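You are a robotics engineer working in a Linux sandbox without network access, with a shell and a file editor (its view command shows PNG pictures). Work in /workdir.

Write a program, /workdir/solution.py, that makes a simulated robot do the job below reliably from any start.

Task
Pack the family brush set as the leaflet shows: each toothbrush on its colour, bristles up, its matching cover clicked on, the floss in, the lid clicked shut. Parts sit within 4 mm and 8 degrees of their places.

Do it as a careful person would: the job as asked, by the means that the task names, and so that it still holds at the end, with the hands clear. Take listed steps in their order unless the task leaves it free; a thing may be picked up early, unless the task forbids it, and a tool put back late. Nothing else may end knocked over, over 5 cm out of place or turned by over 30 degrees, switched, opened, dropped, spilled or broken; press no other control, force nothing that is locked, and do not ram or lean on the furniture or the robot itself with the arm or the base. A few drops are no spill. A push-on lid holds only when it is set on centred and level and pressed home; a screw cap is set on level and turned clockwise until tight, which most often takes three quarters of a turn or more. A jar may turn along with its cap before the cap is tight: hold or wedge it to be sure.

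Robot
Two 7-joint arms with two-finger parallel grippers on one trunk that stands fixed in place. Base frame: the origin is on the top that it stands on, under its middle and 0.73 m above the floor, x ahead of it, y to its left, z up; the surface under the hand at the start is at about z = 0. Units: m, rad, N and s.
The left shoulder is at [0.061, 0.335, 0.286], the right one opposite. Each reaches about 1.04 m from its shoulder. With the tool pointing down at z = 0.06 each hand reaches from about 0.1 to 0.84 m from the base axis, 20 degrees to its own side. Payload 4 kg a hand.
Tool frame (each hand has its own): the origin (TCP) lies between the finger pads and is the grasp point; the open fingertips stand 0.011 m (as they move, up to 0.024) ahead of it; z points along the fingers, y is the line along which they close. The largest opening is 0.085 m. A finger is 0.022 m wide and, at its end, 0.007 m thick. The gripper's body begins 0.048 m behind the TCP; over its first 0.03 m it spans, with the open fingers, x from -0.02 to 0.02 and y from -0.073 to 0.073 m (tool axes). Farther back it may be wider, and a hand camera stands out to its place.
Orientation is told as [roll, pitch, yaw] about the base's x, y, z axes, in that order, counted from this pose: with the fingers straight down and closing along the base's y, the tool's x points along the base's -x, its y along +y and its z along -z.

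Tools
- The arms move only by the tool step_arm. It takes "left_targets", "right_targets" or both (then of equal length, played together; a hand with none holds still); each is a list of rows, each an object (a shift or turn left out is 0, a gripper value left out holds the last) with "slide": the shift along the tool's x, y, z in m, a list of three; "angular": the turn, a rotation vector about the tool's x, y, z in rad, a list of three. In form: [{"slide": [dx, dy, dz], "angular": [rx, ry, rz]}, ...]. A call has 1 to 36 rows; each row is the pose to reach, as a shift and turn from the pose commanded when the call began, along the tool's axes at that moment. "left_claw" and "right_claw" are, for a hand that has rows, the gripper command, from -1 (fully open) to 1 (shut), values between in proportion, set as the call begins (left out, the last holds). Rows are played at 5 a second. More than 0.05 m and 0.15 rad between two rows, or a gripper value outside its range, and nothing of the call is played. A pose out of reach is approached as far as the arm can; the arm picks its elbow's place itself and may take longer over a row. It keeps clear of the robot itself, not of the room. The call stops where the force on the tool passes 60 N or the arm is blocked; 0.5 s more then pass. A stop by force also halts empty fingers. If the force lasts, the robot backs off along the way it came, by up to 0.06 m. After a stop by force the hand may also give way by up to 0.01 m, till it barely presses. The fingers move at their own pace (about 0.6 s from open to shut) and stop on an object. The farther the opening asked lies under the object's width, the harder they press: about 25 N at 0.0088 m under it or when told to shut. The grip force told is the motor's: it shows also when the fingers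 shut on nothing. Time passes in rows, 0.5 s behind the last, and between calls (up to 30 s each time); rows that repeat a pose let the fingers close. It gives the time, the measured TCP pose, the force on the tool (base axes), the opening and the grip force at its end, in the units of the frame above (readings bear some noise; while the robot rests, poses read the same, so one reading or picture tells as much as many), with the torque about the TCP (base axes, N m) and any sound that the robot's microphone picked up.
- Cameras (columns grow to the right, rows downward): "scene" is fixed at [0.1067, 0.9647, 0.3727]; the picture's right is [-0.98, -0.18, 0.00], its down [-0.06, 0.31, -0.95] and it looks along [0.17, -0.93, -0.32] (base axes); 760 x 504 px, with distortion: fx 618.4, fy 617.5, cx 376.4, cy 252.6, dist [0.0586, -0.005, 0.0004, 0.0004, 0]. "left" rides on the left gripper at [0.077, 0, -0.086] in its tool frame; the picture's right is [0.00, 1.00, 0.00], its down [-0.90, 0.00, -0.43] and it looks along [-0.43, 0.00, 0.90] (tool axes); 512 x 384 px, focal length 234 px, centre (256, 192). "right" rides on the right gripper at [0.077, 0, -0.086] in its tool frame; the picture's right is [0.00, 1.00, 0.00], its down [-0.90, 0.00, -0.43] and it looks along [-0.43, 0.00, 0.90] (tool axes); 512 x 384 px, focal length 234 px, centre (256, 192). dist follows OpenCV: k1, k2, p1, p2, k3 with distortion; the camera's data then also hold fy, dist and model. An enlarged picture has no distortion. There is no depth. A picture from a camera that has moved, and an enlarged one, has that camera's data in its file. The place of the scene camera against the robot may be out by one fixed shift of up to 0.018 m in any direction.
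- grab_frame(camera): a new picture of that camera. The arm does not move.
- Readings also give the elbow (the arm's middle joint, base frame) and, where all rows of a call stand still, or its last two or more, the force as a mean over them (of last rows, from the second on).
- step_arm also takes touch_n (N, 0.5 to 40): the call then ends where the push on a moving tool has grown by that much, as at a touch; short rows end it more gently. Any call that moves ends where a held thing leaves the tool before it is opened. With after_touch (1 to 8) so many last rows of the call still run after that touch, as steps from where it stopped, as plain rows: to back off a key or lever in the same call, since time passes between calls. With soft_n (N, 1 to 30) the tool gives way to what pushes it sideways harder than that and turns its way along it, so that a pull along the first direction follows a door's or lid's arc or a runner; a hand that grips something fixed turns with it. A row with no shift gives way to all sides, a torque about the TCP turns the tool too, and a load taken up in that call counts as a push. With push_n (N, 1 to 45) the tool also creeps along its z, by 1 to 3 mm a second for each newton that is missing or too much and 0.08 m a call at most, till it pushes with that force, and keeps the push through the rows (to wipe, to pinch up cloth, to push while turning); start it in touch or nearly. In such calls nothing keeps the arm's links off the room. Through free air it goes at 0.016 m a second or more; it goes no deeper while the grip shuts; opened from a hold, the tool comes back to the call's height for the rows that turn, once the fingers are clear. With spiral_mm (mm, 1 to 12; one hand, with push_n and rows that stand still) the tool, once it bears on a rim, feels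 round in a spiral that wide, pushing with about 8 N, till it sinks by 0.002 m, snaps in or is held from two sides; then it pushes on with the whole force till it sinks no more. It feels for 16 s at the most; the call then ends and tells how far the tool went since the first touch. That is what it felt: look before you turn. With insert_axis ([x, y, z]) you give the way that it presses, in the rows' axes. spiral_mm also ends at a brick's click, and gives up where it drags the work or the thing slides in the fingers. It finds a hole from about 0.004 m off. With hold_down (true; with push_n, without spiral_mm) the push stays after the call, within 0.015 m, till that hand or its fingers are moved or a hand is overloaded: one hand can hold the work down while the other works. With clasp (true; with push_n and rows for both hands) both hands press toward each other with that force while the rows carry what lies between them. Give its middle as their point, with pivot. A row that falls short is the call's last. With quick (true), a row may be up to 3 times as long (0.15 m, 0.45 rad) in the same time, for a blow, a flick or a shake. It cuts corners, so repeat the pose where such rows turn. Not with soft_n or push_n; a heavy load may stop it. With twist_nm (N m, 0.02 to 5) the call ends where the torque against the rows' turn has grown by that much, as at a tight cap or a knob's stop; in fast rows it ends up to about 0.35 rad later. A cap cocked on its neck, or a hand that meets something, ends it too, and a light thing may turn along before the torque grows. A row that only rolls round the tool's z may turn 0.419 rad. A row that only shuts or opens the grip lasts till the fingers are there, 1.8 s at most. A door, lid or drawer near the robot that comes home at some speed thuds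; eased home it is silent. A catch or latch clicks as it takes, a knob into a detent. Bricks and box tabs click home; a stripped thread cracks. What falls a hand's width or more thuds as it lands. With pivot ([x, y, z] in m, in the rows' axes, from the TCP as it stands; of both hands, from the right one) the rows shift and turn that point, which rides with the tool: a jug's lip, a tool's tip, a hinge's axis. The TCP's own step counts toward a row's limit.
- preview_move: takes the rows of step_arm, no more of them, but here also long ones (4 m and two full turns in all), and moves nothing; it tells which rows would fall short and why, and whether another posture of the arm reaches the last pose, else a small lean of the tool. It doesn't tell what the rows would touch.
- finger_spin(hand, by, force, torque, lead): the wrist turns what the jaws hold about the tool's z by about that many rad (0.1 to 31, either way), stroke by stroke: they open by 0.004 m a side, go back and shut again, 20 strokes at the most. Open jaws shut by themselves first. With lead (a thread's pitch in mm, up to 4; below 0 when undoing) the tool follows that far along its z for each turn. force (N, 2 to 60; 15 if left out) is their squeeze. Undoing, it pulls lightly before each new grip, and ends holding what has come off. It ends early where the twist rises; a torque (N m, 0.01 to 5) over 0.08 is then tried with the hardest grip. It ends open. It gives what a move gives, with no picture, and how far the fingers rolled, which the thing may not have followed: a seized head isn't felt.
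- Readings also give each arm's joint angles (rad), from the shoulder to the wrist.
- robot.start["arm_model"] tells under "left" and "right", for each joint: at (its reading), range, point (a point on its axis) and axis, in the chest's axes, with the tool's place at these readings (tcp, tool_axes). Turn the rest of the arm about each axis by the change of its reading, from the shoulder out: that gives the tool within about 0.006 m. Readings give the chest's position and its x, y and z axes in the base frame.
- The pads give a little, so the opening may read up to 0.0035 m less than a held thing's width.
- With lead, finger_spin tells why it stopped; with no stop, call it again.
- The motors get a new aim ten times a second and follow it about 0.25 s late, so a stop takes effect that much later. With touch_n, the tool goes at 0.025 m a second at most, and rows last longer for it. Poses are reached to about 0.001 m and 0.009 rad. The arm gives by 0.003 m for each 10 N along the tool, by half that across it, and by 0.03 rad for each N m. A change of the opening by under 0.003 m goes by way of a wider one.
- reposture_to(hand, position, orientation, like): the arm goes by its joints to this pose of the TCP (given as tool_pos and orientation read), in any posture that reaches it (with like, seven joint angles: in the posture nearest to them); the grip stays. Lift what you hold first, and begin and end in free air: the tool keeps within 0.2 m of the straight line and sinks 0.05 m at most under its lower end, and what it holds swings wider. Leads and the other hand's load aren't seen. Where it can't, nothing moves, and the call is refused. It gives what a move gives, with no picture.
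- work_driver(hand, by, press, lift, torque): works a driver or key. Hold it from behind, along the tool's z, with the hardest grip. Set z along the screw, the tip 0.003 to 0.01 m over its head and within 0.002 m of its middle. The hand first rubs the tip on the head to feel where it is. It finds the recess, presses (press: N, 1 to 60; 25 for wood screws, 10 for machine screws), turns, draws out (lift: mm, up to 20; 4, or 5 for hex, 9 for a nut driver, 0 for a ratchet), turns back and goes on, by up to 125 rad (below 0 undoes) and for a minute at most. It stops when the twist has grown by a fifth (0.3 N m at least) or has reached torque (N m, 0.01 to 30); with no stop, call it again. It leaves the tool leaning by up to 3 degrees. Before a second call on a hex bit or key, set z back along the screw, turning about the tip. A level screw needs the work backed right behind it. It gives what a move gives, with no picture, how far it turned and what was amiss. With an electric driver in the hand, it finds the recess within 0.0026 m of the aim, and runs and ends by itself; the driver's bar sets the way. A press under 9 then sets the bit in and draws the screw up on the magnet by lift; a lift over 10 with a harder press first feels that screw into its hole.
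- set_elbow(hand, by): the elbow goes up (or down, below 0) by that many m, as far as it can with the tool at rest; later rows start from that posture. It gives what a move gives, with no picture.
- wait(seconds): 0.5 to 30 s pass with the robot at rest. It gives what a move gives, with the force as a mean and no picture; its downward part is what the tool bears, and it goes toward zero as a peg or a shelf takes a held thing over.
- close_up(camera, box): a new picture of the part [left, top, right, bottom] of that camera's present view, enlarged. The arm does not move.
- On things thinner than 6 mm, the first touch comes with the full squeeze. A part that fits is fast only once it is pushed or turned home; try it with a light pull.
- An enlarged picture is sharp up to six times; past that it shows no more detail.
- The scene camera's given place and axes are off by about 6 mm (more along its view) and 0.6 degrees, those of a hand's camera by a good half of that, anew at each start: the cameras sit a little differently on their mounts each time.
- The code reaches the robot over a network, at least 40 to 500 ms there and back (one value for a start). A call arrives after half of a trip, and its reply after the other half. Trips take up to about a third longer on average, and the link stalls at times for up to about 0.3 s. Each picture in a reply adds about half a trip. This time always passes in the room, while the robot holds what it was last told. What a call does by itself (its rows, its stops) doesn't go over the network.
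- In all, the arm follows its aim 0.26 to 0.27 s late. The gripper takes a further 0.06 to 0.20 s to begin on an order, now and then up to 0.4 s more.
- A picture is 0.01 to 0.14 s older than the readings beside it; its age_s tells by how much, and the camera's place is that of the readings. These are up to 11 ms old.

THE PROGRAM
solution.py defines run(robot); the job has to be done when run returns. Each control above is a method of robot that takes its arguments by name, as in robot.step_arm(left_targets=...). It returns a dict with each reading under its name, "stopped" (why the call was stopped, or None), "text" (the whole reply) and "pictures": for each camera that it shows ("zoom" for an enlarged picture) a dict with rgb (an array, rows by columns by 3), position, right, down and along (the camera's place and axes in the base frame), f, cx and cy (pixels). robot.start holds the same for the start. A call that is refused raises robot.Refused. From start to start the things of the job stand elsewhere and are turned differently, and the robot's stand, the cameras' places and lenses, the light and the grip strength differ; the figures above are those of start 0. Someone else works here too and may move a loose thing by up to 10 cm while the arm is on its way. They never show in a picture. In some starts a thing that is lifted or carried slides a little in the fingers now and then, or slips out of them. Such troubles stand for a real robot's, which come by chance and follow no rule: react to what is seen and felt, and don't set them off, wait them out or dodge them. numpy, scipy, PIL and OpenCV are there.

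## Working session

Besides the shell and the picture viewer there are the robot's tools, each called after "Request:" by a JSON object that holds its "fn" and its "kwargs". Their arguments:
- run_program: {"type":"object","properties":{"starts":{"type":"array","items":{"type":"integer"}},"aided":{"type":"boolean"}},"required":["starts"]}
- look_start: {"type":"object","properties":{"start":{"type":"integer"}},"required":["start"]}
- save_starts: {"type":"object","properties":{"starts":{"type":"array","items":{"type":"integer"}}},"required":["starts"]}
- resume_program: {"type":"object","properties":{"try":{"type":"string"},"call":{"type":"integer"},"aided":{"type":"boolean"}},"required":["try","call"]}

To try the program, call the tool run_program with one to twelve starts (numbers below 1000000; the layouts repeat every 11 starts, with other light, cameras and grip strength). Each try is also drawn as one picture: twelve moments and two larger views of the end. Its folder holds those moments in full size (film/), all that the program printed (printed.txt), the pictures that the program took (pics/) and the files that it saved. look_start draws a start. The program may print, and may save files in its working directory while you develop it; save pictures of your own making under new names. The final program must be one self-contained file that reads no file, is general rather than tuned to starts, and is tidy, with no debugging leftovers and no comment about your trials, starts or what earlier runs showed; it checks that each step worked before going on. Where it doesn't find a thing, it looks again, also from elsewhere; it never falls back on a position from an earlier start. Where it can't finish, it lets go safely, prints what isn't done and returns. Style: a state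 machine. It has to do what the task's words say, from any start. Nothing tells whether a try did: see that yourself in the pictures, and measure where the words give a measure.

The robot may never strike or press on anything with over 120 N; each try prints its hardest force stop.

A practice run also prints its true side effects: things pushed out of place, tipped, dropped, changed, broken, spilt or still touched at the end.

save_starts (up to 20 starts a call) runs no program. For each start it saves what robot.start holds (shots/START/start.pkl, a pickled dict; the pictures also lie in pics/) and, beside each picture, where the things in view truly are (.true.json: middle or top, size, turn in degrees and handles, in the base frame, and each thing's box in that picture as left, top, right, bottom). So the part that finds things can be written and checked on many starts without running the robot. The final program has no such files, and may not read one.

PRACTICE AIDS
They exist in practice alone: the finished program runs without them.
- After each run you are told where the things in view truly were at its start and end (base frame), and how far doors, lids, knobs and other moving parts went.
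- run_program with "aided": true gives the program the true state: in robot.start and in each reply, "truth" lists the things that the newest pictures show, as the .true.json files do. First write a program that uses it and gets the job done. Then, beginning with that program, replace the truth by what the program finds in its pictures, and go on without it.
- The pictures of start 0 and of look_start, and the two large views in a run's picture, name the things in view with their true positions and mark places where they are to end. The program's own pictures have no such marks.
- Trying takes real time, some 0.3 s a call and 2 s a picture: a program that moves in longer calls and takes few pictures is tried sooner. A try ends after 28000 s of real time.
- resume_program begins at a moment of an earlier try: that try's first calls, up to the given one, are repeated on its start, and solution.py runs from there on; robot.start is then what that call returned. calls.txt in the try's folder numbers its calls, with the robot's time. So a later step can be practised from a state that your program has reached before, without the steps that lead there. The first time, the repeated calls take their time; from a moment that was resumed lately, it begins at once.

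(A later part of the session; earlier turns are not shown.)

```bash
cd /workdir && cat src/38_cell.py src/40_job.py
```

```text
# ---------------------------------------------------------------------------------- the work cell: going and looking

PARKING, OPEN_AIR = (0.24, 0.69), (0.42, 0.15)
POSTS = ((96, 150), (56, 600))      # widths and heights; higher up, the arms keep clear of the robot by themselves
OPEN_MIDDLE = np.array([0.36, 0.0, 0.0])
GOOD_FIT, FAIR_FIT = 0.7, 0.55     # a fair fit will do where it agrees with what was expected
SEAT_DISTANCE, SEAT_ANGLE = 0.0032, np.radians(6)
SWEEPS = ([(0.33, y, np.pi) for y in (0.45, 0.15, -0.15, -0.45)],
          [(0.24, y, np.copysign(2.2, y)) for y in (-0.5, -0.2, 0.0, 0.25, 0.55)])
PART_VIEWS = ((0.045, 0.0), (-0.035, 0.065), (-0.035, -0.065))
CASE_VIEWS = ((-0.1, 0.0), (-0.04, 0.08), (-0.04, -0.08))


class Cell:
    """What is known of the table, and the two arms, of which one is out at a time."""

    def __init__(self, robot):
        self.link = Link(robot)
        self.arms = [Arm(self.link, "left"), Arm(self.link, "right")]
        self.arm = None
        self.case_shape, self.parts, self.leaflet = [], [], None

    def relief(self, without=None):
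        solids = [oval(around(0, width), around(0, width), height) + (*foot[:2], 0) for width, height in POSTS
                  for foot in (np.zeros(3), *(arm.shoulder for arm in self.arms))]
        if self.leaflet is None:
            return Relief(solids, np.float32(LEAFLET_HEIGHT))
        fixed = FIXTURES + [piece.points for piece in self.case_shape]
        solids += [apply(self.arm.case, points) for points in fixed]
        solids += [apply(part.pose, points) for part in self.parts if part.pose is not None and part is not without
                   for points in part.kind.solids]
        return Relief(solids, self.leaflet)

    def scenery(self, without=None):
        pieces = [] if without is self else [piece.at(self.arm.case) for piece in CASE_FLOOR + self.case_shape]
        return pieces + [piece.at(part.pose) for part in self.parts if part.pose is not None and part is not without
                         for piece in part.shape]

    def unwind(self, arm):
        """Lifts the hand clear and parks the arm by way of its joints, in two stages if need be."""
        here, parked, between = arm.pose, arm.idle_pose(*PARKING), arm.idle_pose(*OPEN_AIR)
        ways_up = [arm.way([raised(here, max(SAFE_HEIGHT - here[2, 3], 0))]), arm.way([raised(here, 0.015), between])]
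        with contextlib.suppress(Setback):
            arm.follow(next(filter(arm.reaches, ways_up), ways_up[0]))
        try:
            arm.reposture(parked)
        except Setback:
            arm.reposture(between)
            arm.reposture(parked)

    def park(self, arm):
        try:
            self.travel(arm, arm.idle_pose(*PARKING), WIDE_OPEN)
        except Setback:
            self.unwind(arm)

    def use(self, arm):
        for other in self.arms:
            if other is not arm and self.arm in (other, None):
                self.park(other)
        self.arm = arm

    def routes(self, arm, goal, height):
        """Stations on the way to the goal at this height: straight there, or over the open middle of the table."""
        here = arm.pose
        start, end = (raised(pose, max(height - pose[2, 3], 0)) for pose in (here, goal))
        hub = (0.3, (here[1, 3] + goal[1, 3]) / 2, height)
        return [start, end, goal], [start, placed(here, hub), placed(goal, hub), end, goal]

    def can_reach(self, arm, first, *further):
        """Makes this arm the one that is out, and tells whether its own preview finds a way through the poses."""
        self.use(arm)
        return any(arm.reaches(arm.way([*route, *further])) for route in self.routes(arm, first, 0.16))

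    def travel(self, arm, goal, opening=None, load=None):
        """Goes to the goal by the lowest free way; the load is the held part's points in the tool's frame."""
        if arm.askew:
            self.link.call("set_elbow", hand=arm.name, by=0.2)
        if arm.askew and load is None:
            with contextlib.suppress(Setback):
                self.unwind(arm)
        relief, here = self.relief(), arm.pose
        widest = max(arm.opening, opening or 0)
        lowest = max(min(here[2, 3], goal[2, 3]), 0.085 if load is None else 0)
        for height in np.arange(lowest, 0.4, 0.015):
            for route in self.routes(arm, goal, height):
                rows = arm.way(route, 0.04 if load is None else 0.025)
                between = [row for row in rows if not any(np.allclose(row[:2], pose[:2]) for pose in (here, goal))]
                if all(relief.passes(row, widest, load) for row in between) and arm.reaches(rows):
                    return arm.follow(rows, opening)
        raise Setback(f"the {arm.name} arm has no free way")

    def sweep(self, number):
        """Wide pictures of the whole table."""
        pictures = []
        for x, y, yaw in SWEEPS[number % len(SWEEPS)]:
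            self.use(self.arms[y <= 0])
            self.travel(self.arm, tool_pose((x, y, SAFE_HEIGHT), yaw, 0.15), WIDE_OPEN)
            pictures.append(self.arm.picture())
        return pictures

    def viewpoints(self, target, height, offsets, arms, yaws):
        """The arm and the poses, all turned alike, that put a camera above the target by these offsets."""
        relief = self.relief()
        for aside in (0.0, 0.05, 0.1):
            above, options = target + aside * unit(OPEN_MIDDLE - target * (1, 1, 0)), []
            for arm, yaw, pitch in itertools.product(arms, yaws, (0.17, 0.0, 0.35)):
                ahead = height * np.tan(pitch - 0.17)
                tools = [tool_pose(above + apply(turn(yaw * Z), (x + ahead, y, height)), yaw, pitch)
                         @ shift(*-CAMERA_ON_TOOL[:3, 3]) for x, y in offsets]
                cost = (max(map(arm.strain, tools)) + 0.2 * abs(arm.twist(tools[0]) - arm.twist(arm.pose))
                        + 2 * abs(pitch - 0.17) + 1.5 * (arm is not self.arm)
                        + 10 * max((target - above) @ tools[0][:3, 0], 0))
                if np.isfinite(cost):
                    options.append((cost, arm, tools))
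            for _, arm, tools in sorted(options, key=lambda option: option[0]):
                if all(relief.passes(raised(tool, -0.01), WIDE_OPEN) for tool in tools) and self.can_reach(arm, *tools):
                    return arm, sorted(tools, key=lambda tool: gap(arm.pose, tool)[0])
        return None, []

    def views(self, target, height, offsets, subject=None, without=None, arms=None, yaws=None):
        """Takes a picture from each viewpoint in turn."""
        yaws = np.radians(np.arange(0, 360, 20)) if yaws is None else yaws
        arm, tools = self.viewpoints(target, height, offsets, arms or self.arms, yaws)
        for tool in tools:
            self.travel(arm, tool, WIDE_OPEN)
            yield arm.picture(self.scenery(without), subject)

    def calibrate(self, arm):
        """Finds how the arm's camera sits on its mount, and the case as that camera sees it."""
        patches = corners((-50, 85), (-105, 62), (FLOOR,))
        middle, subject = apply(arm.case, patches.mean(0)), apply(arm.case, patches)
        facing = np.pi + arm.bearing(tool_pose(middle, 0))
        pictures = []
        for swivel, height, offsets in ((-1.9, 0.25, [(0, 0.11), (0, -0.11)]), (0, 0.19, [(0, 0)]),
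                                        (1.9, 0.22, [(0, 0.1), (0, -0.1)])):
            yaws = facing + swivel + np.array([-0.3, 0, 0.3])
            pictures += self.views(middle, height, offsets, subject, self, [arm], yaws)
        for pitch in (-0.25, 0.6):
            tool = tool_pose(middle, facing + 1.2, pitch) @ inverse(CAMERA_ON_TOOL @ shift(0, 0.06, 0.24))
            if np.isfinite(arm.strain(tool)) and self.relief().passes(tool, WIDE_OPEN) and arm.reaches(arm.way([tool])):
                self.travel(arm, tool)
                pictures.append(arm.picture(self.scenery(self), subject))
        if len(pictures) < 3:
            raise Setback(f"the {arm.name} camera has too few views of the case")
        mount, case, share = calibrate(pictures, self.case_shape, arm.case)
        if share < 0.8:
            raise Setback(f"the {arm.name} camera's pictures of the case do not agree")
        arm.mount, arm.case = mount, case
        arm.gains = white_balance(pictures, case)

    def candidates(self, part, pictures):
        """Spots at which wide pictures may show the part, the likeliest first; the leaflet's print counts for little."""
        kind, relief, board, found = part.kind, self.relief(), BOARD[:, :2], []
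        leaflet = cv2.dilate(self.leaflet, np.ones((31, 31), np.uint8))
        for picture in pictures:
            picture.allow_for(self.scenery(part))
            foot = np.r_[picture.camera[:2, 3], kind.height]
            for score, pose in matches([picture], part.tint, kind.patch, kind.leans[0], foot, 0.4):
                spot, on_board = pose[:3, 3], apply(inverse(self.arm.case), pose[:3, 3])[:2]
                astray = np.linalg.norm(on_board - np.clip(on_board, board.min(0), board.max(0)))
                doubt = astray + 0.5 * np.linalg.norm(spot - foot) + 0.25 * (leaflet[relief.cells(spot)] > 0.01)
                if astray < 0.19 and relief.clearance(spot[None]) > -0.04:
                    found.append((doubt - score, spot))
        return [spot for _, spot in sorted(found, key=lambda pair: pair[0])]

    def is_sunken(self, points):
        """Whether the points reach into the table or the board, as those of a solid thing cannot."""
        local = apply(inverse(self.arm.case), points)
        on_board = (np.abs(local - BOARD.mean(0)) < np.ptp(BOARD, axis=0) / 2 - 0.005)[:, :2].all(1)
        return (local[:, 2] - on_board * BOARD_TOP * MM).min() < -0.004

    def examine(self, part, spot, guesses=(), may_move_on=True):
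        """The part's pose from three close views of the spot, or None; seen at their edge, it is examined anew."""
        spot, length = np.r_[spot[:2], part.kind.height], np.ptp(part.kind.patch[:, 0])
        reach = 0.6 * length + 0.025
        subject = spot + oval(around(0, 2 * reach / MM), around(0, 2 * reach / MM), 0)
        pictures = list(self.views(spot, 0.15 + 0.6 * length, PART_VIEWS, subject, part))
        # In its own seat, a part may not stand out from the case's colours.
        seats = [seat for seat in [self.seat(part, self.arm)] if np.linalg.norm(seat[:3, 3] - spot) < reach]
        found = part.locate(pictures, spot, reach, [*guesses, *seats]) if pictures else None
        if found and may_move_on and found.share > 0.45 and np.linalg.norm(found.pose[:2, 3] - spot[:2]) > 0.032:
            return self.examine(part, found.pose[:3, 3], may_move_on=False)
        if found is None or self.is_sunken(apply(found.pose, part.outline)) or not part.fills(pictures, found.pose):
            return None
        expected = any(is_near(found.pose, guess, SEAT_DISTANCE, SEAT_ANGLE) for guess in guesses)
        return found.pose if found.share > (FAIR_FIT if expected else GOOD_FIT) else None

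    def seat(self, part, arm):
        """Where the part belongs; for a cover, that goes by where its brush lies."""
        if part.brush and part.brush.packed:
            height = (arm.case @ part.brush.seat)[2, 3]
            return levelled(placed(part.brush.pose, (*part.brush.pose[:2, 3], height))) @ COVER_ON_BRUSH
        return arm.case @ part.seat

    def offset(self, part):
        """The part's pose in the frame of its seat."""
        return min((inverse(seat) @ part.pose for seat in part.ways_round(self.seat(part, self.arm))),
                   key=lambda offset: abs(heading(offset)))

    def note(self, part, pose):
        """Notes where the part has been seen, and whether that counts as packed."""
        part.pose = pose
        part.packed = is_near(np.eye(4), self.offset(part), SEAT_DISTANCE, SEAT_ANGLE) and part.clicked == part.kind.clicks

    def needs_only_a_push(self, part):
        offset = self.offset(part)
        over_seat = np.linalg.norm(offset[:2, 3]) < SEAT_DISTANCE and abs(heading(offset)) < SEAT_ANGLE
        return part.clicked or over_seat and tilt(offset) < 0.8 and not part.pressed

    def neighbours(self, part):
        """The parts that lie close to this one, the nearest first."""
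        gaps = {other: np.linalg.norm((apply(other.pose, other.kind.points) - part.pose[:3, 3])[:, :2], axis=1).min()
                for other in self.parts if other is not part and other.pose is not None}
        return sorted((other for other in gaps if gaps[other] < 0.05), key=gaps.get)

    @property
    def lid(self):
        return self.parts[-1]

    @property
    def is_covered(self):
        """Whether the lid is known to lie on the case, wholly or in part."""
        return self.lid.pose is not None and (
            np.abs(apply(inverse(self.arm.case) @ self.lid.pose, LID.points)[:, :2]) < (0.08, 0.097)).all(1).any()

    def join_covers(self):
        for cover in [part for part in self.parts if part.brush and part.clicked]:
            cover.brush.put_on(cover)
            self.parts.remove(cover)


# ------------------------------------------------------------------------------------------------------ the job

MOST_SURVEYS, MOST_ATTEMPTS, MOST_SETBACKS = 6, 8, 40
WIDTH_TOLERANCE = 0.0025
TOUCH, LID_ON_RIM_FORCE = 4.0, 28.0


class State(enum.Enum):
    SURVEY = "find the case and the leaflet"
    CALIBRATE = "calibrate the hands' cameras on the case"
    CHOOSE = "choose what to do next"
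    SEARCH = "find a part and measure how it lies"
    DEVISE = "find a way to move it"
    MAKE_ROOM = "make room for the hand"
    PICK = "take it"
    SET_ASIDE = "set it down, to take it anew"
    HAND_OVER = "pass it to the other hand"
    SEAT = "put it in its place and press it home"
    PRESS = "press it home where it lies"
    VERIFY = "check the case and all that is in it"
    RECOVER = "let go and get clear after a setback"
    FINISH = "park the arms and report"
    DONE = "done"


class Job:
    """The state machine: each state is a method that checks its own result and returns the next state."""

    def __init__(self, robot):
        self.cell = Cell(robot)
        self.overview, self.sweeps, self.surveys, self.setbacks = [], itertools.count(), 0, 0
        self.part = self.plan = self.source = None
        self.held = None        # the part's pose in the tool's frame, while it is in the hand
        self.calibrated, self.verified = set(), True

    def run(self):
        state = State.SURVEY
        while state is not State.DONE:
            try:
                state = getattr(self, state.name.lower())()
            except Setback as setback:
                print(f"Could not {state.value}{f' ({self.part.name})' if self.part else ''}: {setback}")
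                self.setbacks += 1
                state = State.RECOVER if self.setbacks < MOST_SETBACKS else State.FINISH

    def survey(self):
        cell = self.cell
        self.surveys += 1
        if self.surveys > MOST_SURVEYS:
            return State.FINISH
        self.overview = cell.sweep(next(self.sweeps))
        score, case, colours = max(map(find_case, self.overview), key=lambda found: found[0])
        if score < 0.35:
            raise Setback("the case is not in sight")
        for arm in cell.arms:
            arm.case = case
        if all(part.pose is None for part in cell.parts):
            cell.case_shape, cell.parts = case_shape(colours), packing_list(colours)
        cell.leaflet, self.calibrated = find_leaflet(self.overview, case), set()
        return State.CALIBRATE

    def calibrate(self):
        cell = self.cell
        for arm in sorted(cell.arms, key=lambda arm: arm is not cell.arm):
            cell.calibrate(arm)
            self.calibrated.add(arm)
        cell.leaflet = find_leaflet(self.overview, cell.arm.case)
        return State.CHOOSE

    def choose(self):
        """Every part is located before any is moved, so that the hands can keep clear of them all."""
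        cell = self.cell
        if len(self.calibrated) < len(cell.arms):
            return State.SURVEY
        lid_first = cell.is_covered or self.part is cell.lid and cell.lid.pose is None
        if not self.verified and not lid_first:
            return State.VERIFY
        order = [cell.lid] if lid_first else sorted(cell.parts, key=lambda part: not part.trapped)
        unpacked = [part for part in order if not part.packed]
        if not unpacked or unpacked[0].attempts >= MOST_ATTEMPTS:
            return State.FINISH
        unseen = [part for part in unpacked if part.pose is None and (part is unpacked[0] or not part.missing)]
        self.part = self.part if self.part in unseen else (unseen + unpacked)[0]
        if unseen:
            return State.SEARCH
        return State.PRESS if cell.needs_only_a_push(self.part) else State.DEVISE

    def wide_looks(self, part):
        """Ever wider looks for the part: the pictures at hand, a view from over where it was, new sweeps of the table."""
        if part.hint is None:
            yield self.overview
        else:
            yield list(self.cell.views(part.hint[:3, 3] * (1, 1, 0), 0.3, PART_VIEWS[1:]))
        for _ in SWEEPS:
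            self.overview = self.cell.sweep(next(self.sweeps))
            yield self.overview

    def search(self):
        cell, part, tried = self.cell, self.part, []
        pose = None if part.hint is None else cell.examine(part, part.hint[:3, 3], [part.hint])
        looks = self.wide_looks(part)
        while pose is None and (pictures := next(looks, None)) is not None:
            untried = (spot for spot in cell.candidates(part, pictures)
                       if all(np.linalg.norm(spot - other) > 0.02 for other in tried))
            for spot in itertools.islice(untried, 4):
                tried.append(spot)
                if (pose := cell.examine(part, spot)) is not None:
                    break
        part.missing = pose is None
        if part.missing:
            part.attempts += 3
            raise Setback("it is nowhere to be seen")
        cell.note(part, pose)
        return State.CHOOSE

    def devise(self):
        cell, part = self.cell, self.part
        part.attempts += 1
        its_turn = part is next(other for other in cell.parts if not other.packed)
        # A lid that has not clicked is better set aside, so that what lies under it can be checked.
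        self.plan = Planner(cell, part).best_move(its_turn, set_aside=not self.verified)
        return State.PICK if self.plan else State.MAKE_ROOM

    def make_room(self):
        """A part that no grip reaches is looked at once more; if that does not help, a neighbour is set aside."""
        part = self.part
        for neighbour in self.cell.neighbours(part) if part.trapped else ():
            if plan := Planner(self.cell, neighbour).best_move(False, set_aside=True):
                self.part, self.plan = neighbour, plan
                return State.PICK
        part.trapped = True
        part.lose(part.pose)
        raise Setback("no grip reaches it")

    def pick(self):
        cell, part, plan = self.cell, self.part, self.plan
        arm, pose = plan.arm, part.pose
        part.tried += ((arm, plan.source @ plan.grip.tool),)
        cell.travel(arm, plan.source @ plan.grip.tool @ shift(z=-HOVER), plan.opening)
        part.lose(pose)
        picture = arm.picture(cell.scenery(), apply(pose, part.outline * 1.3))
        seen = fit([picture], part.shape, pose, SLIDING, axes=shift(*pose[:3, 3]))
        if seen.share < 0.6 or gap(seen.pose, pose)[0] > 0.005:
            raise Setback("it is no longer where it was")
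        self.source, part.pressed = seen.pose @ inverse(pose) @ plan.source, False
        self.held, part.trapped = self.close_on(plan, self.source), False
        arm.move(raised(arm.pose, 0.016), stride=0.005)
        return State.SEAT if plan.seats else State.HAND_OVER if plan.onward else State.SET_ASIDE

    @staticmethod
    def close_on(plan, pose):
        """Grips the part at the pose; returns its pose in the tool's frame."""
        arm, tool = plan.arm, pose @ plan.grip.tool
        for back in (0.028, 0.02):
            arm.move(tool @ shift(z=-back))
        if arm.feel(tool, 2 * TOUCH, 0.003):
            raise Setback("the fingers met something")
        arm.set_fingers(0.0)
        if abs(arm.opening - plan.grip.width) > WIDTH_TOLERANCE:
            raise Setback(f"the fingers closed to {arm.opening / MM:.1f} mm")
        error = inverse(arm.pose) @ tool
        return placed(turn(rotation_vector(error) * Y), error[:3, 3] * (1, 0, 1)) @ inverse(plan.grip.tool)

    def hand_over(self):
        give, take = self.plan, self.plan.onward
        self.carry(give.target)
        pose, leaving = give.arm.pose @ self.held, take
        try:
            take.arm.move(*(pose @ take.grip.tool @ shift(z=-back) for back in (0.12, HOVER)), opening=take.opening,
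                          stride=0.04)
            self.held = self.close_on(take, pose)
            self.plan, self.source, self.cell.arm, leaving = take, None, take.arm, give
        finally:
            leaving.arm.set_fingers(leaving.grip.width + 0.02)
            leaving.arm.move(leaving.arm.pose @ shift(z=-0.08))
            self.cell.park(leaving.arm)
        return State.SEAT

    def carry(self, pose):
        """Brings the held part to the pose, and checks that it is still in the hand."""
        arm = self.plan.arm
        self.cell.travel(arm, pose @ inverse(self.held), load=apply(self.held, self.part.kind.points))
        if abs(arm.opening - self.plan.grip.width) > WIDTH_TOLERANCE:
            raise Setback("it has slipped")

    def let_go(self):
        """Opens the fingers a little and draws them back."""
        arm = self.cell.arm
        if self.held is not None:
            self.part.lose(arm.pose @ self.held)
            self.held = None
        arm.set_fingers(min(arm.opening + RELEASE, WIDE_OPEN))
        if arm.pose[2, 3] < 0.12:
            arm.move(arm.pose @ shift(z=-0.025), stride=0.006)

    def set_aside(self):
        arm, target = self.plan.arm, self.plan.target
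        if target is self.source:
            self.source = None
        self.carry(raised(target, 0.02))
        if arm.feel(target @ inverse(self.held), TOUCH, 0.002):
            arm.ease()
        self.let_go()
        return State.CHOOSE

    def look_in_hand(self):
        """Measures how the part sits in the fingers: as it was gripped, or sunk and pivoted under its weight."""
        arm, part = self.plan.arm, self.part
        picture = arm.picture(self.cell.scenery(), apply(arm.pose @ self.held, part.outline * 1.3))
        pads, expected = picture.tool @ shift(z=self.held[2, 3]), picture.tool @ self.held
        seen = fit([picture], part.shape, expected, HELD, NARROW_SEARCH, pads)
        plumb = pads @ turn(np.arctan2(-pads[2, 0], max(-pads[2, 2], 0.5)) * Y)
        slid = max((fit([picture], part.shape, plumb @ turn(pitch * Y) @ inverse(plumb) @ expected, SLID, axes=plumb)
                    for pitch in (0, -0.15, 0.15)), key=lambda each: each.merit)
        if slid.share > seen.share + 0.06 or gap(seen.pose, expected)[0] > 0.0015:
            seen = slid
        if seen.share < 0.6:
            raise Setback("it cannot be made out in the hand")
        self.held = inverse(picture.tool) @ seen.pose

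    def look_at_brush(self):
        """Measures where the brush lies that the held cover goes on."""
        arm, brush = self.plan.arm, self.part.brush
        pose = self.cell.seat(self.part, arm) @ inverse(COVER_ON_BRUSH)
        in_hand = [piece.at(arm.pose @ self.held) for piece in self.part.shape]
        picture = arm.picture(self.cell.scenery(brush) + in_hand, apply(pose, corners((-100, -20), (-20, 20), (0,))))
        seen = fit([picture], brush.shape, pose, SLIDING * (1, 1, 1, 1, 1, 0.01), NARROW_SEARCH)
        if seen.share < 0.6:
            self.verified = False
            raise Setback("its brush is not where it was")
        brush.pose = seen.pose

    def seat(self):
        cell, part, arm, kind = self.cell, self.part, self.plan.arm, self.part.kind
        back = -0.025 * (self.plan.target @ self.plan.grip.tool)[:3, 0] * (1, 1, 0) * (kind is COVER)
        self.carry(shift(*back + 0.03 * Z) @ self.plan.target)
        if kind is COVER:
            self.look_at_brush()
        self.look_in_hand()
        seat = min(part.ways_round(cell.seat(part, arm)), key=lambda pose: gap(pose, self.plan.target)[1])
        goal = seat @ inverse(self.held)
        if not cell.relief().fits(goal, self.plan.grip.width - 0.002, spare=0):
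            raise Setback("it has slid too far in the fingers")
        arm.move(raised(goal, 0.028), raised(goal, kind.entry + 0.008), stride=0.01)
        for height in (0.005, 0.002):
            arm.move(raised(goal, kind.entry + height))
        self.source = None
        self.push_home(goal)
        if part.clicked and part.brush:
            # The brush lies loosely in its lane and now goes with the cover, so both can be centred.
            arm.steer((arm.case @ part.seat)[:3, 3] - arm.pose[:3, :3] @ self.held[:3, 3])
            part.brush.pose = arm.case @ part.brush.seat
        self.let_go()
        return State.CHOOSE

    def push_home(self, tool):
        """Lowers the tool to about this pose, presses with the force that the part needs, and listens for its click."""
        arm, part, link = self.plan.arm, self.part, self.cell.link
        clicks, self.verified = link.clicks, False
        try:
            arm.feel(raised(tool, 0.0005), TOUCH, 0.0015)
            arm.press(part.kind.force, tool[2, 3] - 0.004, clicks)
            arm.ease()
            if part.kind is LID and link.clicks == clicks:
                arm.feel_round(LID_ON_RIM_FORCE)
                arm.ease()
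        finally:
            part.clicked |= part.kind.clicks and link.clicks > clicks

    def press(self):
        cell, part = self.cell, self.part
        part.attempts += 1
        part.pose, part.pressed = cell.seat(part, cell.arm), True
        plan = self.plan = Planner(cell, part).best_press()
        if plan is None:
            part.lose(part.pose)
            raise Setback("the fingertips do not reach it")
        tool = cell.seat(part, plan.arm) @ plan.grip.tool
        cell.travel(plan.arm, raised(tool, HOVER), plan.opening)
        for height in (0.02, 0.014):
            plan.arm.move(raised(tool, height))
        part.lose(part.pose)
        self.push_home(tool)
        plan.arm.move(raised(tool, 0.025))
        return State.CHOOSE

    def verify(self):
        """Checks the case and the parts in it from three sides; any part in doubt is then looked at closely."""
        cell, case, newest = self.cell, self.cell.arm.case, self.part
        if just_placed := newest.pose is None and gap(newest.hint, cell.seat(newest, cell.arm))[0] < 0.01:
            newest.pose = newest.hint
        cell.join_covers()
        subject = apply(case, corners((-92, 92), (-106, 106), (FLOOR, 35)))
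        pictures = list(cell.views(subject.mean(0), 0.24, CASE_VIEWS, subject))
        seen = fit(pictures, cell.case_shape, cell.arm.case, SLIDING)
        if seen.share < 0.6 or gap(seen.pose, cell.arm.case)[0] > 0.0015:
            self.calibrated.discard(cell.arm)
            raise Setback("the case is not where it was")
        for part in cell.parts[::-1]:
            if part.packed or part is newest and just_placed:
                for picture in pictures:
                    picture.allow_for(cell.scenery(part))
                seen = best_fit(pictures, part.shape, [part.pose])
                cell.note(part, seen.pose)
                if seen.share < GOOD_FIT or not (part.packed or part.brush):
                    part.lose(seen.pose)
        self.verified = True
        return State.CHOOSE

    def recover(self):
        """A part that is still in the hand goes back to where it came from, or else is lowered where it is."""
        arm = self.cell.arm
        if self.held is not None:
            self.verified = self.verified and not self.plan.seats
            if arm.opening > 0.004 and self.source is not None:
                self.plan, self.held = replace(self.plan, target=self.source), inverse(self.plan.grip.tool)
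                return State.SET_ASIDE
            if arm.opening > 0.004:
                with contextlib.suppress(Setback):
                    arm.feel(raised(arm.pose, 0.02 - arm.pose[2, 3]), TOUCH, 0.002)
                    arm.ease()
        if arm is not None:
            with contextlib.suppress(Setback):
                self.let_go()
        return State.CHOOSE

    def finish(self):
        if self.held is not None:
            self.source = None
            self.recover()
        for arm in sorted(self.cell.arms, key=lambda arm: arm is not self.cell.arm):
            try:
                self.cell.park(arm)
            except Setback as setback:
                print(f"Could not park the {arm.name} arm: {setback}")
        missing = [part.name for part in self.cell.parts if not part.packed] if self.cell.parts else ["the whole set"]
        print(f"Not packed: {', '.join(missing)}." if missing else "The set is packed and the lid has clicked shut.")
        return State.DONE


def run(robot):
    Job(robot).run()
```

```bash
cd /workdir && cat src/30_motion.py src/15_models.py; grep -n "solids" src/*.py
```

```text
# ------------------------------------------------------------------------------------------------ room and arms

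WIDE_OPEN = 0.085
CAMERA_ON_TOOL = shift(0.077, 0, -0.086) @ turn(-0.4444 * Y) @ turn(np.pi / 2 * Z)
TOOL_LENGTH, UPPER_ARM, FOREARM = 0.3095, 0.4208, 0.3143
NEAR_REACH, EASY_REACH, FAR_REACH = 0.257, 0.38, 0.718
SAFE_HEIGHT = 0.32
LONGEST_ROW = (0.048, 0.145)
GIVE = np.array([0.15, 0.15, 0.4]) * MM     # of the tool, for each newton


def fingertip(opening):
    """How far the fingertips stand ahead of the tool's origin."""
    return 0.024 - 0.93 * (0.057 - np.sqrt(0.057 ** 2 - (opening / 2 - 0.005) ** 2))


@functools.lru_cache(maxsize=None)
def hand_points(narrow, wide):
    """Points on the fingers and on the rest of a hand whose opening moves between two widths."""
    fingers, body = [], []
    for opening in (narrow, wide):
        inner, tip = opening / 2, fingertip(opening)
        for back, thickness in ((0, 7.2), (9, 13), (22, 15)):
            height = (tip - back * MM,) * 2
            fingers.append(lattice((-0.0113, 0.0113), (inner, inner + thickness * MM), height, 0.003))
        body.append(lattice((-0.018, 0.018), (inner, inner + 0.026), (tip - 0.04,) * 2, 0.013))
    body.append(lattice((-0.02, 0.02), (0, 0.063 + 0.12 * wide), (-0.078, -0.048), 0.02))
    body.append(lattice((0.066, 0.098), (0, 0.012), (-0.111, -0.081), 0.016))
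    body.append(lattice((0.04, 0.08), (0, 0.045), (-0.18, -0.145), 0.025))
    around = np.linspace(0, np.pi, 7)
    for back in np.arange(0.085, 0.37, 0.03):
        radius = 0.04 if back < 0.13 else 0.048 if back < 0.25 else 0.065
        body.append(np.c_[radius * np.cos(around), radius * np.sin(around), np.full(len(around), -back)])
    return tuple(np.concatenate(side + [points * (1, -1, 1) for points in side]) for side in (fingers, body))


class Relief:
    """The height of everything on the table, as a map with one cell a millimetre."""
    ORIGIN, SIZE = np.array([-0.2, -0.9]), (1100, 1800)

    def __init__(self, solids, leaflet):
        self.height = np.zeros(self.SIZE, np.float32)
        for solid in sorted(solids, key=lambda points: points[:, 2].max()):
            cells = np.round((solid[:, 1::-1] - self.ORIGIN[::-1]) / MM).astype(np.int32)
            cv2.fillConvexPoly(self.height, cv2.convexHull(cells), float(solid[:, 2].max()))
        self.height = np.maximum(self.height, leaflet)
        self.padded = cv2.dilate(self.height, np.ones((13, 13), np.uint8)) + 0.004

    def cells(self, points):
        cells = np.clip(np.round((points[..., :2] - self.ORIGIN) / MM).astype(int), 0, np.subtract(self.SIZE, 1))
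        return cells[..., 0], cells[..., 1]

    def clearance(self, points, padded=False):
        return float((points[:, 2] - (self.padded if padded else self.height)[self.cells(points)]).min())

    def fits(self, tool, narrow, wide=None, spare=0.001):
        fingers, body = hand_points(round(narrow, 3), round(wide or narrow, 3))
        return self.clearance(apply(tool, fingers)) >= spare and self.clearance(apply(tool, body), True) >= 0

    def passes(self, tool, opening, load=None):
        """Whether the hand, with the points of its load, has room to travel through this pose."""
        points = np.concatenate(hand_points(round(opening, 3), round(opening, 3)) + (() if load is None else (load,)))
        return self.clearance(apply(tool, points), True) >= 0.002


class Arm:
    """One arm. Every move is reckoned from the measured pose and checked on arrival."""

    def __init__(self, link, name):
        self.link, self.name = link, name
        start, model = link.reply, link.reply["arm_model"][name]
        self.shoulder = np.array(model["point"][1]) @ np.array(start["chest axes"]) + start["chest position"]
        self.sense = np.sign(model["axis"][0][2])
        shot = start["pictures"][name]
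        self.focal, self.frame = shot["f"], np.array(shot["rgb"].shape[1::-1], float)
        self.mount, self.bias, self.gains, self.case = np.eye(4), np.eye(4), np.ones(3), None

    def reading(self, name):
        return self.link.reply[f"{self.name}_{name}"]

    @property
    def told_pose(self):
        angles = Rotation.from_euler("xyz", self.reading("orientation"))
        return placed(turn(angles.as_rotvec()) @ DOWN, self.reading("tool_pos"))

    @property
    def pose(self):
        return self.told_pose @ self.bias

    @property
    def opening(self):
        return self.reading("grip_width")

    @property
    def force(self):
        return np.array(self.reading("wrist_force"))

    @property
    def askew(self):
        """Whether the elbow has wandered far from its upright plane."""
        return abs(self.reading("joint angles")[2]) > 0.7

    def wrist(self, tool):
        return tool[:3, 3] - TOOL_LENGTH * tool[:3, 2] - self.shoulder

    def bearing(self, tool):
        wrist = self.wrist(tool)
        return np.arctan2(wrist[1], wrist[0])

    def twist(self, tool):
        """The last joint's angle for this pose, counted from the middle of its range."""
        return wrap(lean_and_yaw(tool)[1] - self.bearing(tool) - np.pi)

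    def idle_pose(self, x, y):
        """An easy pose high above the table; y counts toward the arm's own side."""
        spot = (x, y * np.sign(self.shoulder[1]), SAFE_HEIGHT)
        return tool_pose(spot, np.pi + self.bearing(tool_pose(spot, 0)))

    def posture(self, tool):
        """Rough joint angles for this pose, with the elbow up."""
        wrist, bearing = self.wrist(tool), self.bearing(tool)
        elbow = np.arccos(np.clip((wrist @ wrist - UPPER_ARM ** 2 - FOREARM ** 2) / (2 * UPPER_ARM * FOREARM), -1, 1))
        shoulder = (np.arctan2(np.hypot(*wrist[:2]), wrist[2])
                    - np.arctan2(FOREARM * np.sin(elbow), UPPER_ARM + FOREARM * np.cos(elbow)))
        slope = shoulder + elbow
        forearm = np.array([np.sin(slope) * np.cos(bearing), np.sin(slope) * np.sin(bearing), np.cos(slope)])
        bend = np.arccos(np.clip(forearm @ tool[:3, 2], -1, 1))
        return [self.sense * bearing, shoulder, 0.0, elbow, 0.0, bend, self.sense * self.twist(tool)]

    def strain(self, tool):
        """Zero for an easy pose, more near the arm's limits, infinite beyond them."""
        reach = np.linalg.norm(self.wrist(tool))
        if not NEAR_REACH <= reach <= FAR_REACH:
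            return np.inf
        joints = self.posture(tool)
        margins = np.array([(reach - NEAR_REACH) / 0.04, (FAR_REACH - reach) / 0.03,
                            (1.95 - joints[5]) / 0.2, (2.9 - abs(joints[6])) / 0.4])
        return np.inf if margins.min() < 0 else float(np.maximum(1 - margins, 0).sum())

    def way(self, stations, stride=0.04, swivel=0.13):
        """Rows from the present pose through the stations, in arcs round the shoulder and turning as the wrist allows."""
        here, rows = self.pose, [self.pose]
        joint = self.sense * self.reading("joint angles")[6]
        twist = joint + wrap(self.twist(here) - joint)
        for station in stations:
            if np.allclose(station, here) and station is not stations[-1]:
                continue
            (lean, yaw), (next_lean, next_yaw) = lean_and_yaw(here), lean_and_yaw(station)
            spin = self.twist(station) - twist + wrap(self.bearing(station) - self.bearing(here))
            if gap(here, station)[1] < 0.1:
                spin = wrap(next_yaw - yaw)
            distance = np.linalg.norm(station[:3, 3] - here[:3, 3])
            radii = [np.hypot(*self.wrist(pose)[:2]) for pose in (here, station)]
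            count = int(np.ceil(max(distance / stride, np.hypot(spin, np.linalg.norm(next_lean - lean)) / swivel, 1)))
            for share in np.arange(1, count + 1) / count:
                row = placed(turn(lean + share * (next_lean - lean)) @ turn((yaw + share * spin) * Z) @ DOWN,
                             here[:3, 3] + share * (station[:3, 3] - here[:3, 3]))
                wrist = self.wrist(row)[:2]
                lack = min(np.interp(share, (0, 1), radii), EASY_REACH) - np.hypot(*wrist)
                if lack > 0 and distance > 0.08:
                    row[:2, 3] += lack * unit(wrist)
                rows += steps_between(rows[-1], row, *LONGEST_ROW)
            twist += spin - wrap(self.bearing(station) - self.bearing(here))
            here = station
        return rows[1:]

    def targets(self, rows):
        """The rows as seen from the present pose, with turns that count on past half a circle."""
        back, angular, targets = inverse(self.pose), np.zeros(3), []
        for row in rows:
            short = rotation_vector(back @ row)
            angular = min(short, short - 2 * np.pi * unit(short), key=lambda vector: np.linalg.norm(vector - angular))
            targets.append({"slide": (back @ row)[:3, 3].tolist(), "angular": angular.tolist()})
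        return {f"{self.name}_targets": targets}

    def reaches(self, rows):
        keep = np.unique(np.linspace(0, len(rows) - 1, min(len(rows), 36)).round().astype(int))
        try:
            return "fall short" not in self.link.ask("preview_move", **self.targets([rows[i] for i in keep]))["text"]
        except Setback:
            return False

    def play(self, rows, opening=None, **options):
        """Plays the rows; returns why they were stopped, or None."""
        if opening is not None:
            options[f"{self.name}_claw"] = float(np.clip(1 - 2 * opening / WIDE_OPEN, -1, 1))
        while rows:
            start = self.pose
            count = min([36] + [number for number, row in enumerate(rows) if gap(start, row)[1] > 2.9])
            part, rows = rows[:count], rows[count:]
            if stopped := self.link.call("step_arm", **self.targets(part), **options)["stopped"]:
                return stopped
            distance, angle = gap(self.pose, part[-1])
            if distance > 0.008 + 0.02 * gap(start, part[-1])[0] or angle > 0.04:
                raise Setback(f"the {self.name} arm fell short by {distance / MM:.0f} mm and {angle:.2f} rad")
            if rows:
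                rows = self.way(rows[:1]) + rows[1:]
        return None

    def follow(self, rows, opening=None):
        if stopped := self.play(rows, opening):
            raise Setback(stopped)

    def move(self, *stations, opening=None, stride=0.02):
        self.follow(self.way(stations, stride), opening)

    def reposture(self, tool):
        """Goes by its joints to a pose that points straight down, and arrives in its usual posture."""
        self.link.call("reposture_to", hand=self.name, position=tool[:3, 3].tolist(),
                       orientation=[0.0, 0.0, float(heading(tool @ DOWN))], like=list(map(float, self.posture(tool))))

    def feel(self, tool, force, stride):
        """Moves until the pose is reached or the tool meets something; tells whether it met something."""
        stopped = self.play(self.way([tool], stride, 0.03), touch_n=force)
        if stopped and "left the tool" in stopped:
            raise Setback(stopped)
        return bool(stopped)

    def set_fingers(self, opening):
        self.play([self.pose], opening)

    def nudge(self, step):
        """A small shift of the aim along the base's axes; against something fixed, it only changes the push."""
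        if stopped := self.link.call("step_arm", **self.targets([shift(*step) @ self.pose] * 2))["stopped"]:
            raise Setback(stopped)

    def steer(self, spot):
        """Moves level to a spot close by, against the friction in the joints."""
        for _ in range(2):
            if np.linalg.norm(error := spot[:2] - self.pose[:2, 3]) > 0.4 * MM:
                self.nudge(error)

    def press(self, force, lowest, clicks):
        """Presses straight down in short steps; ends at the force, the height or a click beyond that count."""
        spot = self.pose[:2, 3]
        for _ in range(25):
            push = self.force
            if push[2] >= force or self.pose[2, 3] <= lowest or self.link.clicks > clicks:
                break
            aside = GIVE[:2] * (push[:2] - np.clip(push[:2], -1, 1)) + 0.4 * (spot - self.pose[:2, 3])
            self.nudge((*aside, -1.2 * MM))

    def feel_round(self, force):
        """Feels for the way down in a small spiral, and then pushes straight down with the force."""
        self.link.call("step_arm", **self.targets([self.pose] * 2), push_n=force, spiral_mm=6,
                       insert_axis=(-self.pose[2, :3]).tolist())

    def ease(self):
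        """Takes the push off what the tool is pressing on."""
        for _ in range(4):
            if self.force[2] > 1.5:
                self.nudge(GIVE * self.force)

    def picture(self, scenery=(), subject=None):
        """A picture of the whole view, or an enlarged one of the subject's points."""
        if subject is None:
            shot = self.link.call("grab_frame", camera=self.name)["pictures"][self.name]
        else:
            points = apply(inverse(self.pose @ CAMERA_ON_TOOL @ self.mount), subject)
            pixels = np.clip(self.frame / 2 + self.focal * points[:, :2] / np.maximum(points[:, 2:], 0.01), 0, self.frame)
            size = self.frame * np.clip((np.ptp(pixels, axis=0) / self.frame).max(), 0.2, 1)
            corner = np.clip((pixels.min(0) + pixels.max(0) - size) / 2, 0, self.frame - size)
            shot = self.link.call("close_up", camera=self.name, box=[int(edge) for edge in (*corner, *corner + size)]
                                  )["pictures"]["zoom"]
        picture = Picture(shot, self, scenery)
        # The camera's place tells the tool's pose more exactly than the tool's own readings do.
        self.bias = inverse(self.told_pose) @ picture.tool
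        return picture


class Link:
    """The robot, with its newest readings and the number of clicks heard so far."""

    def __init__(self, robot):
        self.robot, self.reply, self.clicks = robot, dict(robot.start), 0

    def ask(self, control, **arguments):
        try:
            reply = getattr(self.robot, control)(**arguments)
        except self.robot.Refused as refusal:
            raise Setback(f"{control} was refused: {refusal}") from None
        self.clicks += any(sound in str(reply.get("heard")) for sound in ("snap", "click"))
        return reply

    def call(self, control, **arguments):
        self.reply.update(self.ask(control, **arguments))
        return self.reply


# ------------------------------------------------------------------------------------------- the set, as convex pieces

COLOURS = ("orange", "green", "pink", "blue")
LANES = (-27.3, 2.7, 32.7, 62.7)
FLOOR, BOARD_TOP = 13.5, 10.2
LEAFLET_SLOPE, LEAFLET_HEIGHT = 2.2, 0.28
PRINTED_UNDER, SOLID, PRINTED_ON_TOP = -1, 0, 1


@dataclass(frozen=True, eq=False)
class Piece:
    """A convex piece; the cameras look for its outline if it has a tint."""
    points: np.ndarray
    tint: str = None
    layer: int = SOLID

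    def at(self, pose):
        return Piece(apply(pose, self.points), self.tint, self.layer)


def around(middle, size):
    return middle - size / 2, middle + size / 2


def oval(x, y, z):
    angles = np.linspace(0, 2 * np.pi, 12, endpoint=False)
    return np.c_[np.mean(x) + np.ptp(x) / 2 * np.cos(angles), np.mean(y) + np.ptp(y) / 2 * np.sin(angles),
                 np.full(len(angles), z)] * MM


def rounded(x, y, z, radius):
    """A box with rounded edges."""
    core = corners(*((low + radius, high - radius) for low, high in (x, y, z)))
    fan = unit(np.array(list(itertools.product((0, 1), repeat=3))[1:], float))
    return (core[:, None] + radius * MM * np.sign(core - core.mean(0))[:, None] * fan).reshape(-1, 3)


def walls(x, y, z, thickness, tint=None):
    def sides(low, high):
        return (low, low + thickness), (high - thickness, high)

    return [Piece(corners(*plan, z), tint) for plan in (*zip(sides(*x), (y, y)), *zip((x, x), sides(*y)))]


def case_shape(colours):
    pieces = walls((-89, 89), (-106, 106), (FLOOR, 28), 5)
    for lane, colour in zip(LANES, colours):
        pieces += [Piece(corners(around(lane, 22), y, (FLOOR,)), colour, PRINTED_UNDER)
                   for y in ((-94.2, -54), (-8.2, 49.9))]
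        pieces += [Piece(corners(around(lane, 8), (-84, -65), (FLOOR, 20))),
                   Piece(corners(around(lane, 8), (92, 96), (FLOOR, 28)))]
        for y in ((-28, -20), (62, 70)):
            pieces += [Piece(corners(around(lane + side, 3), y, (FLOOR, 31.5))) for side in (-8, 8)]
            pieces.append(Piece(corners(around(lane, 19), y, (FLOOR, 20))))
    return pieces


CASE_FLOOR = [Piece(corners((-89, 89), (-106, 106), (FLOOR - 0.2,)), "maroon"),
              *(Piece(corners(around(lane, 22), (-54, 96), (FLOOR - 0.1,)), "white") for lane in LANES),
              *walls((-78, -45), (-27, 27), (FLOOR, 18), 5, "white")]
BOARD = corners((-105, 175), (-400, 400), (0, BOARD_TOP))
FIXTURES = [BOARD, corners((-89, 89), (-106, 106), (BOARD_TOP, FLOOR)), corners((-78, -45), (-27, 27), (FLOOR, 19.5)),
            *(corners(around(x, 18), around(y, 18), (BOARD_TOP, 19)) for x in (-88, 88) for y in (-105, 105)),
            *(corners((-79, 109), around(y, 10), (BOARD_TOP, 23)) for y in (226, 316))]

# Along the handle: place, width, underside, top.
HANDLE = ((-63, 5.2, -4.3, 1.0), (-52, 5.4, -4.2, 1.3), (-35, 9.7, -4.8, 2.4), (-22, 12.2, -5.2, 2.5),
          (-10, 12.3, -5.4, 2.3), (22, 10.6, -5.4, 2.3), (55, 12.1, -5.5, 2.6), (75, 9.7, -4.8, 1.6), (90.7, 7.3, -4.5, 0.9))
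HEAD_MIDDLE = -76.6


def handle_shape(colour):
    rings = [oval((low, high), around(0, width), place)[:, ::-1] for place, width, low, high in HANDLE]
    thumb_pad = np.r_[corners((-0.3, 29.3), around(0, 3.4), (2.1,)), corners((8, 21), around(0, 5.6), (2.1,))]
    return [*(Piece(np.r_[first, second], colour) for first, second in zip(rings, rings[1:])),
            Piece(thumb_pad, "white", PRINTED_ON_TOP)]


def brush_shape(colour):
    pieces = handle_shape(colour)
    pieces.append(Piece(rounded(around(HEAD_MIDDLE, 27.2), around(0, 10.8), (-4.6, -0.5), 1.5), "white"))
    for number in range(-2, 3):
        tuft = corners(around(HEAD_MIDDLE + 4.52 * number, 3.5), around(0, 8.4), (-0.5, 4.5))
        pieces.append(Piece(tuft, "white" if number % 2 else colour))
    return pieces


def cover_shape(colour):
    length = around(0, 36)
    return [Piece(rounded(length, around(0, 19), (3.75, 6.75), 1.4), colour),
            Piece(corners(length, around(0, 19), (-1.2, 3.75)), colour),
            *(Piece(corners(length, around(side, 2.4), (-6.75, 0)), colour) for side in (-8.3, 8.3)),
            *(Piece(oval(around(x, 2), around(0, 2), 6.75), "ink", PRINTED_ON_TOP) for x in (-8, 0, 8))]


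def floss_shape():
    letters = (corners(around(-15, 2.6), (-6.6, 5.4), (9,)), corners(around(-8.8, 2.6), (-6.6, 6.4), (9,)),
               oval(around(-1.5, 8.4), (-6.6, 2.5), 9))
    return [Piece(rounded(around(0, 48), around(0, 28), around(0, 18), 3.7), "white"),
            *(Piece(letter, "ink", PRINTED_ON_TOP) for letter in letters)]


def lid_shape():
    """The lid is clear, so the cameras see it by its handle, whose middle is the origin of its frame."""
    return [Piece(rounded(around(0, 69.5), around(0, 15.6), (-9.5, 6.85), 3.7), "maroon")]

src/30_motion.py:41:    def __init__(self, solids, leaflet):
src/30_motion.py:43:        for solid in sorted(solids, key=lambda points: points[:, 2].max()):
src/35_parts.py:58:    solids: list
src/35_parts.py:73:        box = self.solids[0]
src/35_parts.py:98:COVERED_BRUSH = replace(BRUSH, solids=[*BRUSH.solids, apply(COVER_ON_BRUSH, COVER_BOX)],
src/38_cell.py:24:        solids = [oval(around(0, width), around(0, width), height) + (*foot[:2], 0) for width, height in POSTS
src/38_cell.py:27:            return Relief(solids, np.float32(LEAFLET_HEIGHT))
src/38_cell.py:29:        solids += [apply(self.arm.case, points) for points in fixed]
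src/38_cell.py:30:        solids += [apply(part.pose, points) for part in self.parts if part.pose is not None and part is not without
src/38_cell.py:31:                   for points in part.kind.solids]
src/38_cell.py:32:        return Relief(solids, self.leaflet)
src/39_plan.py:126:        return raised(pose, board - apply(pose, self.part.kind.solids[0])[:, 2].min())
src/39_plan.py:131:        box = kind.solids[0]
```

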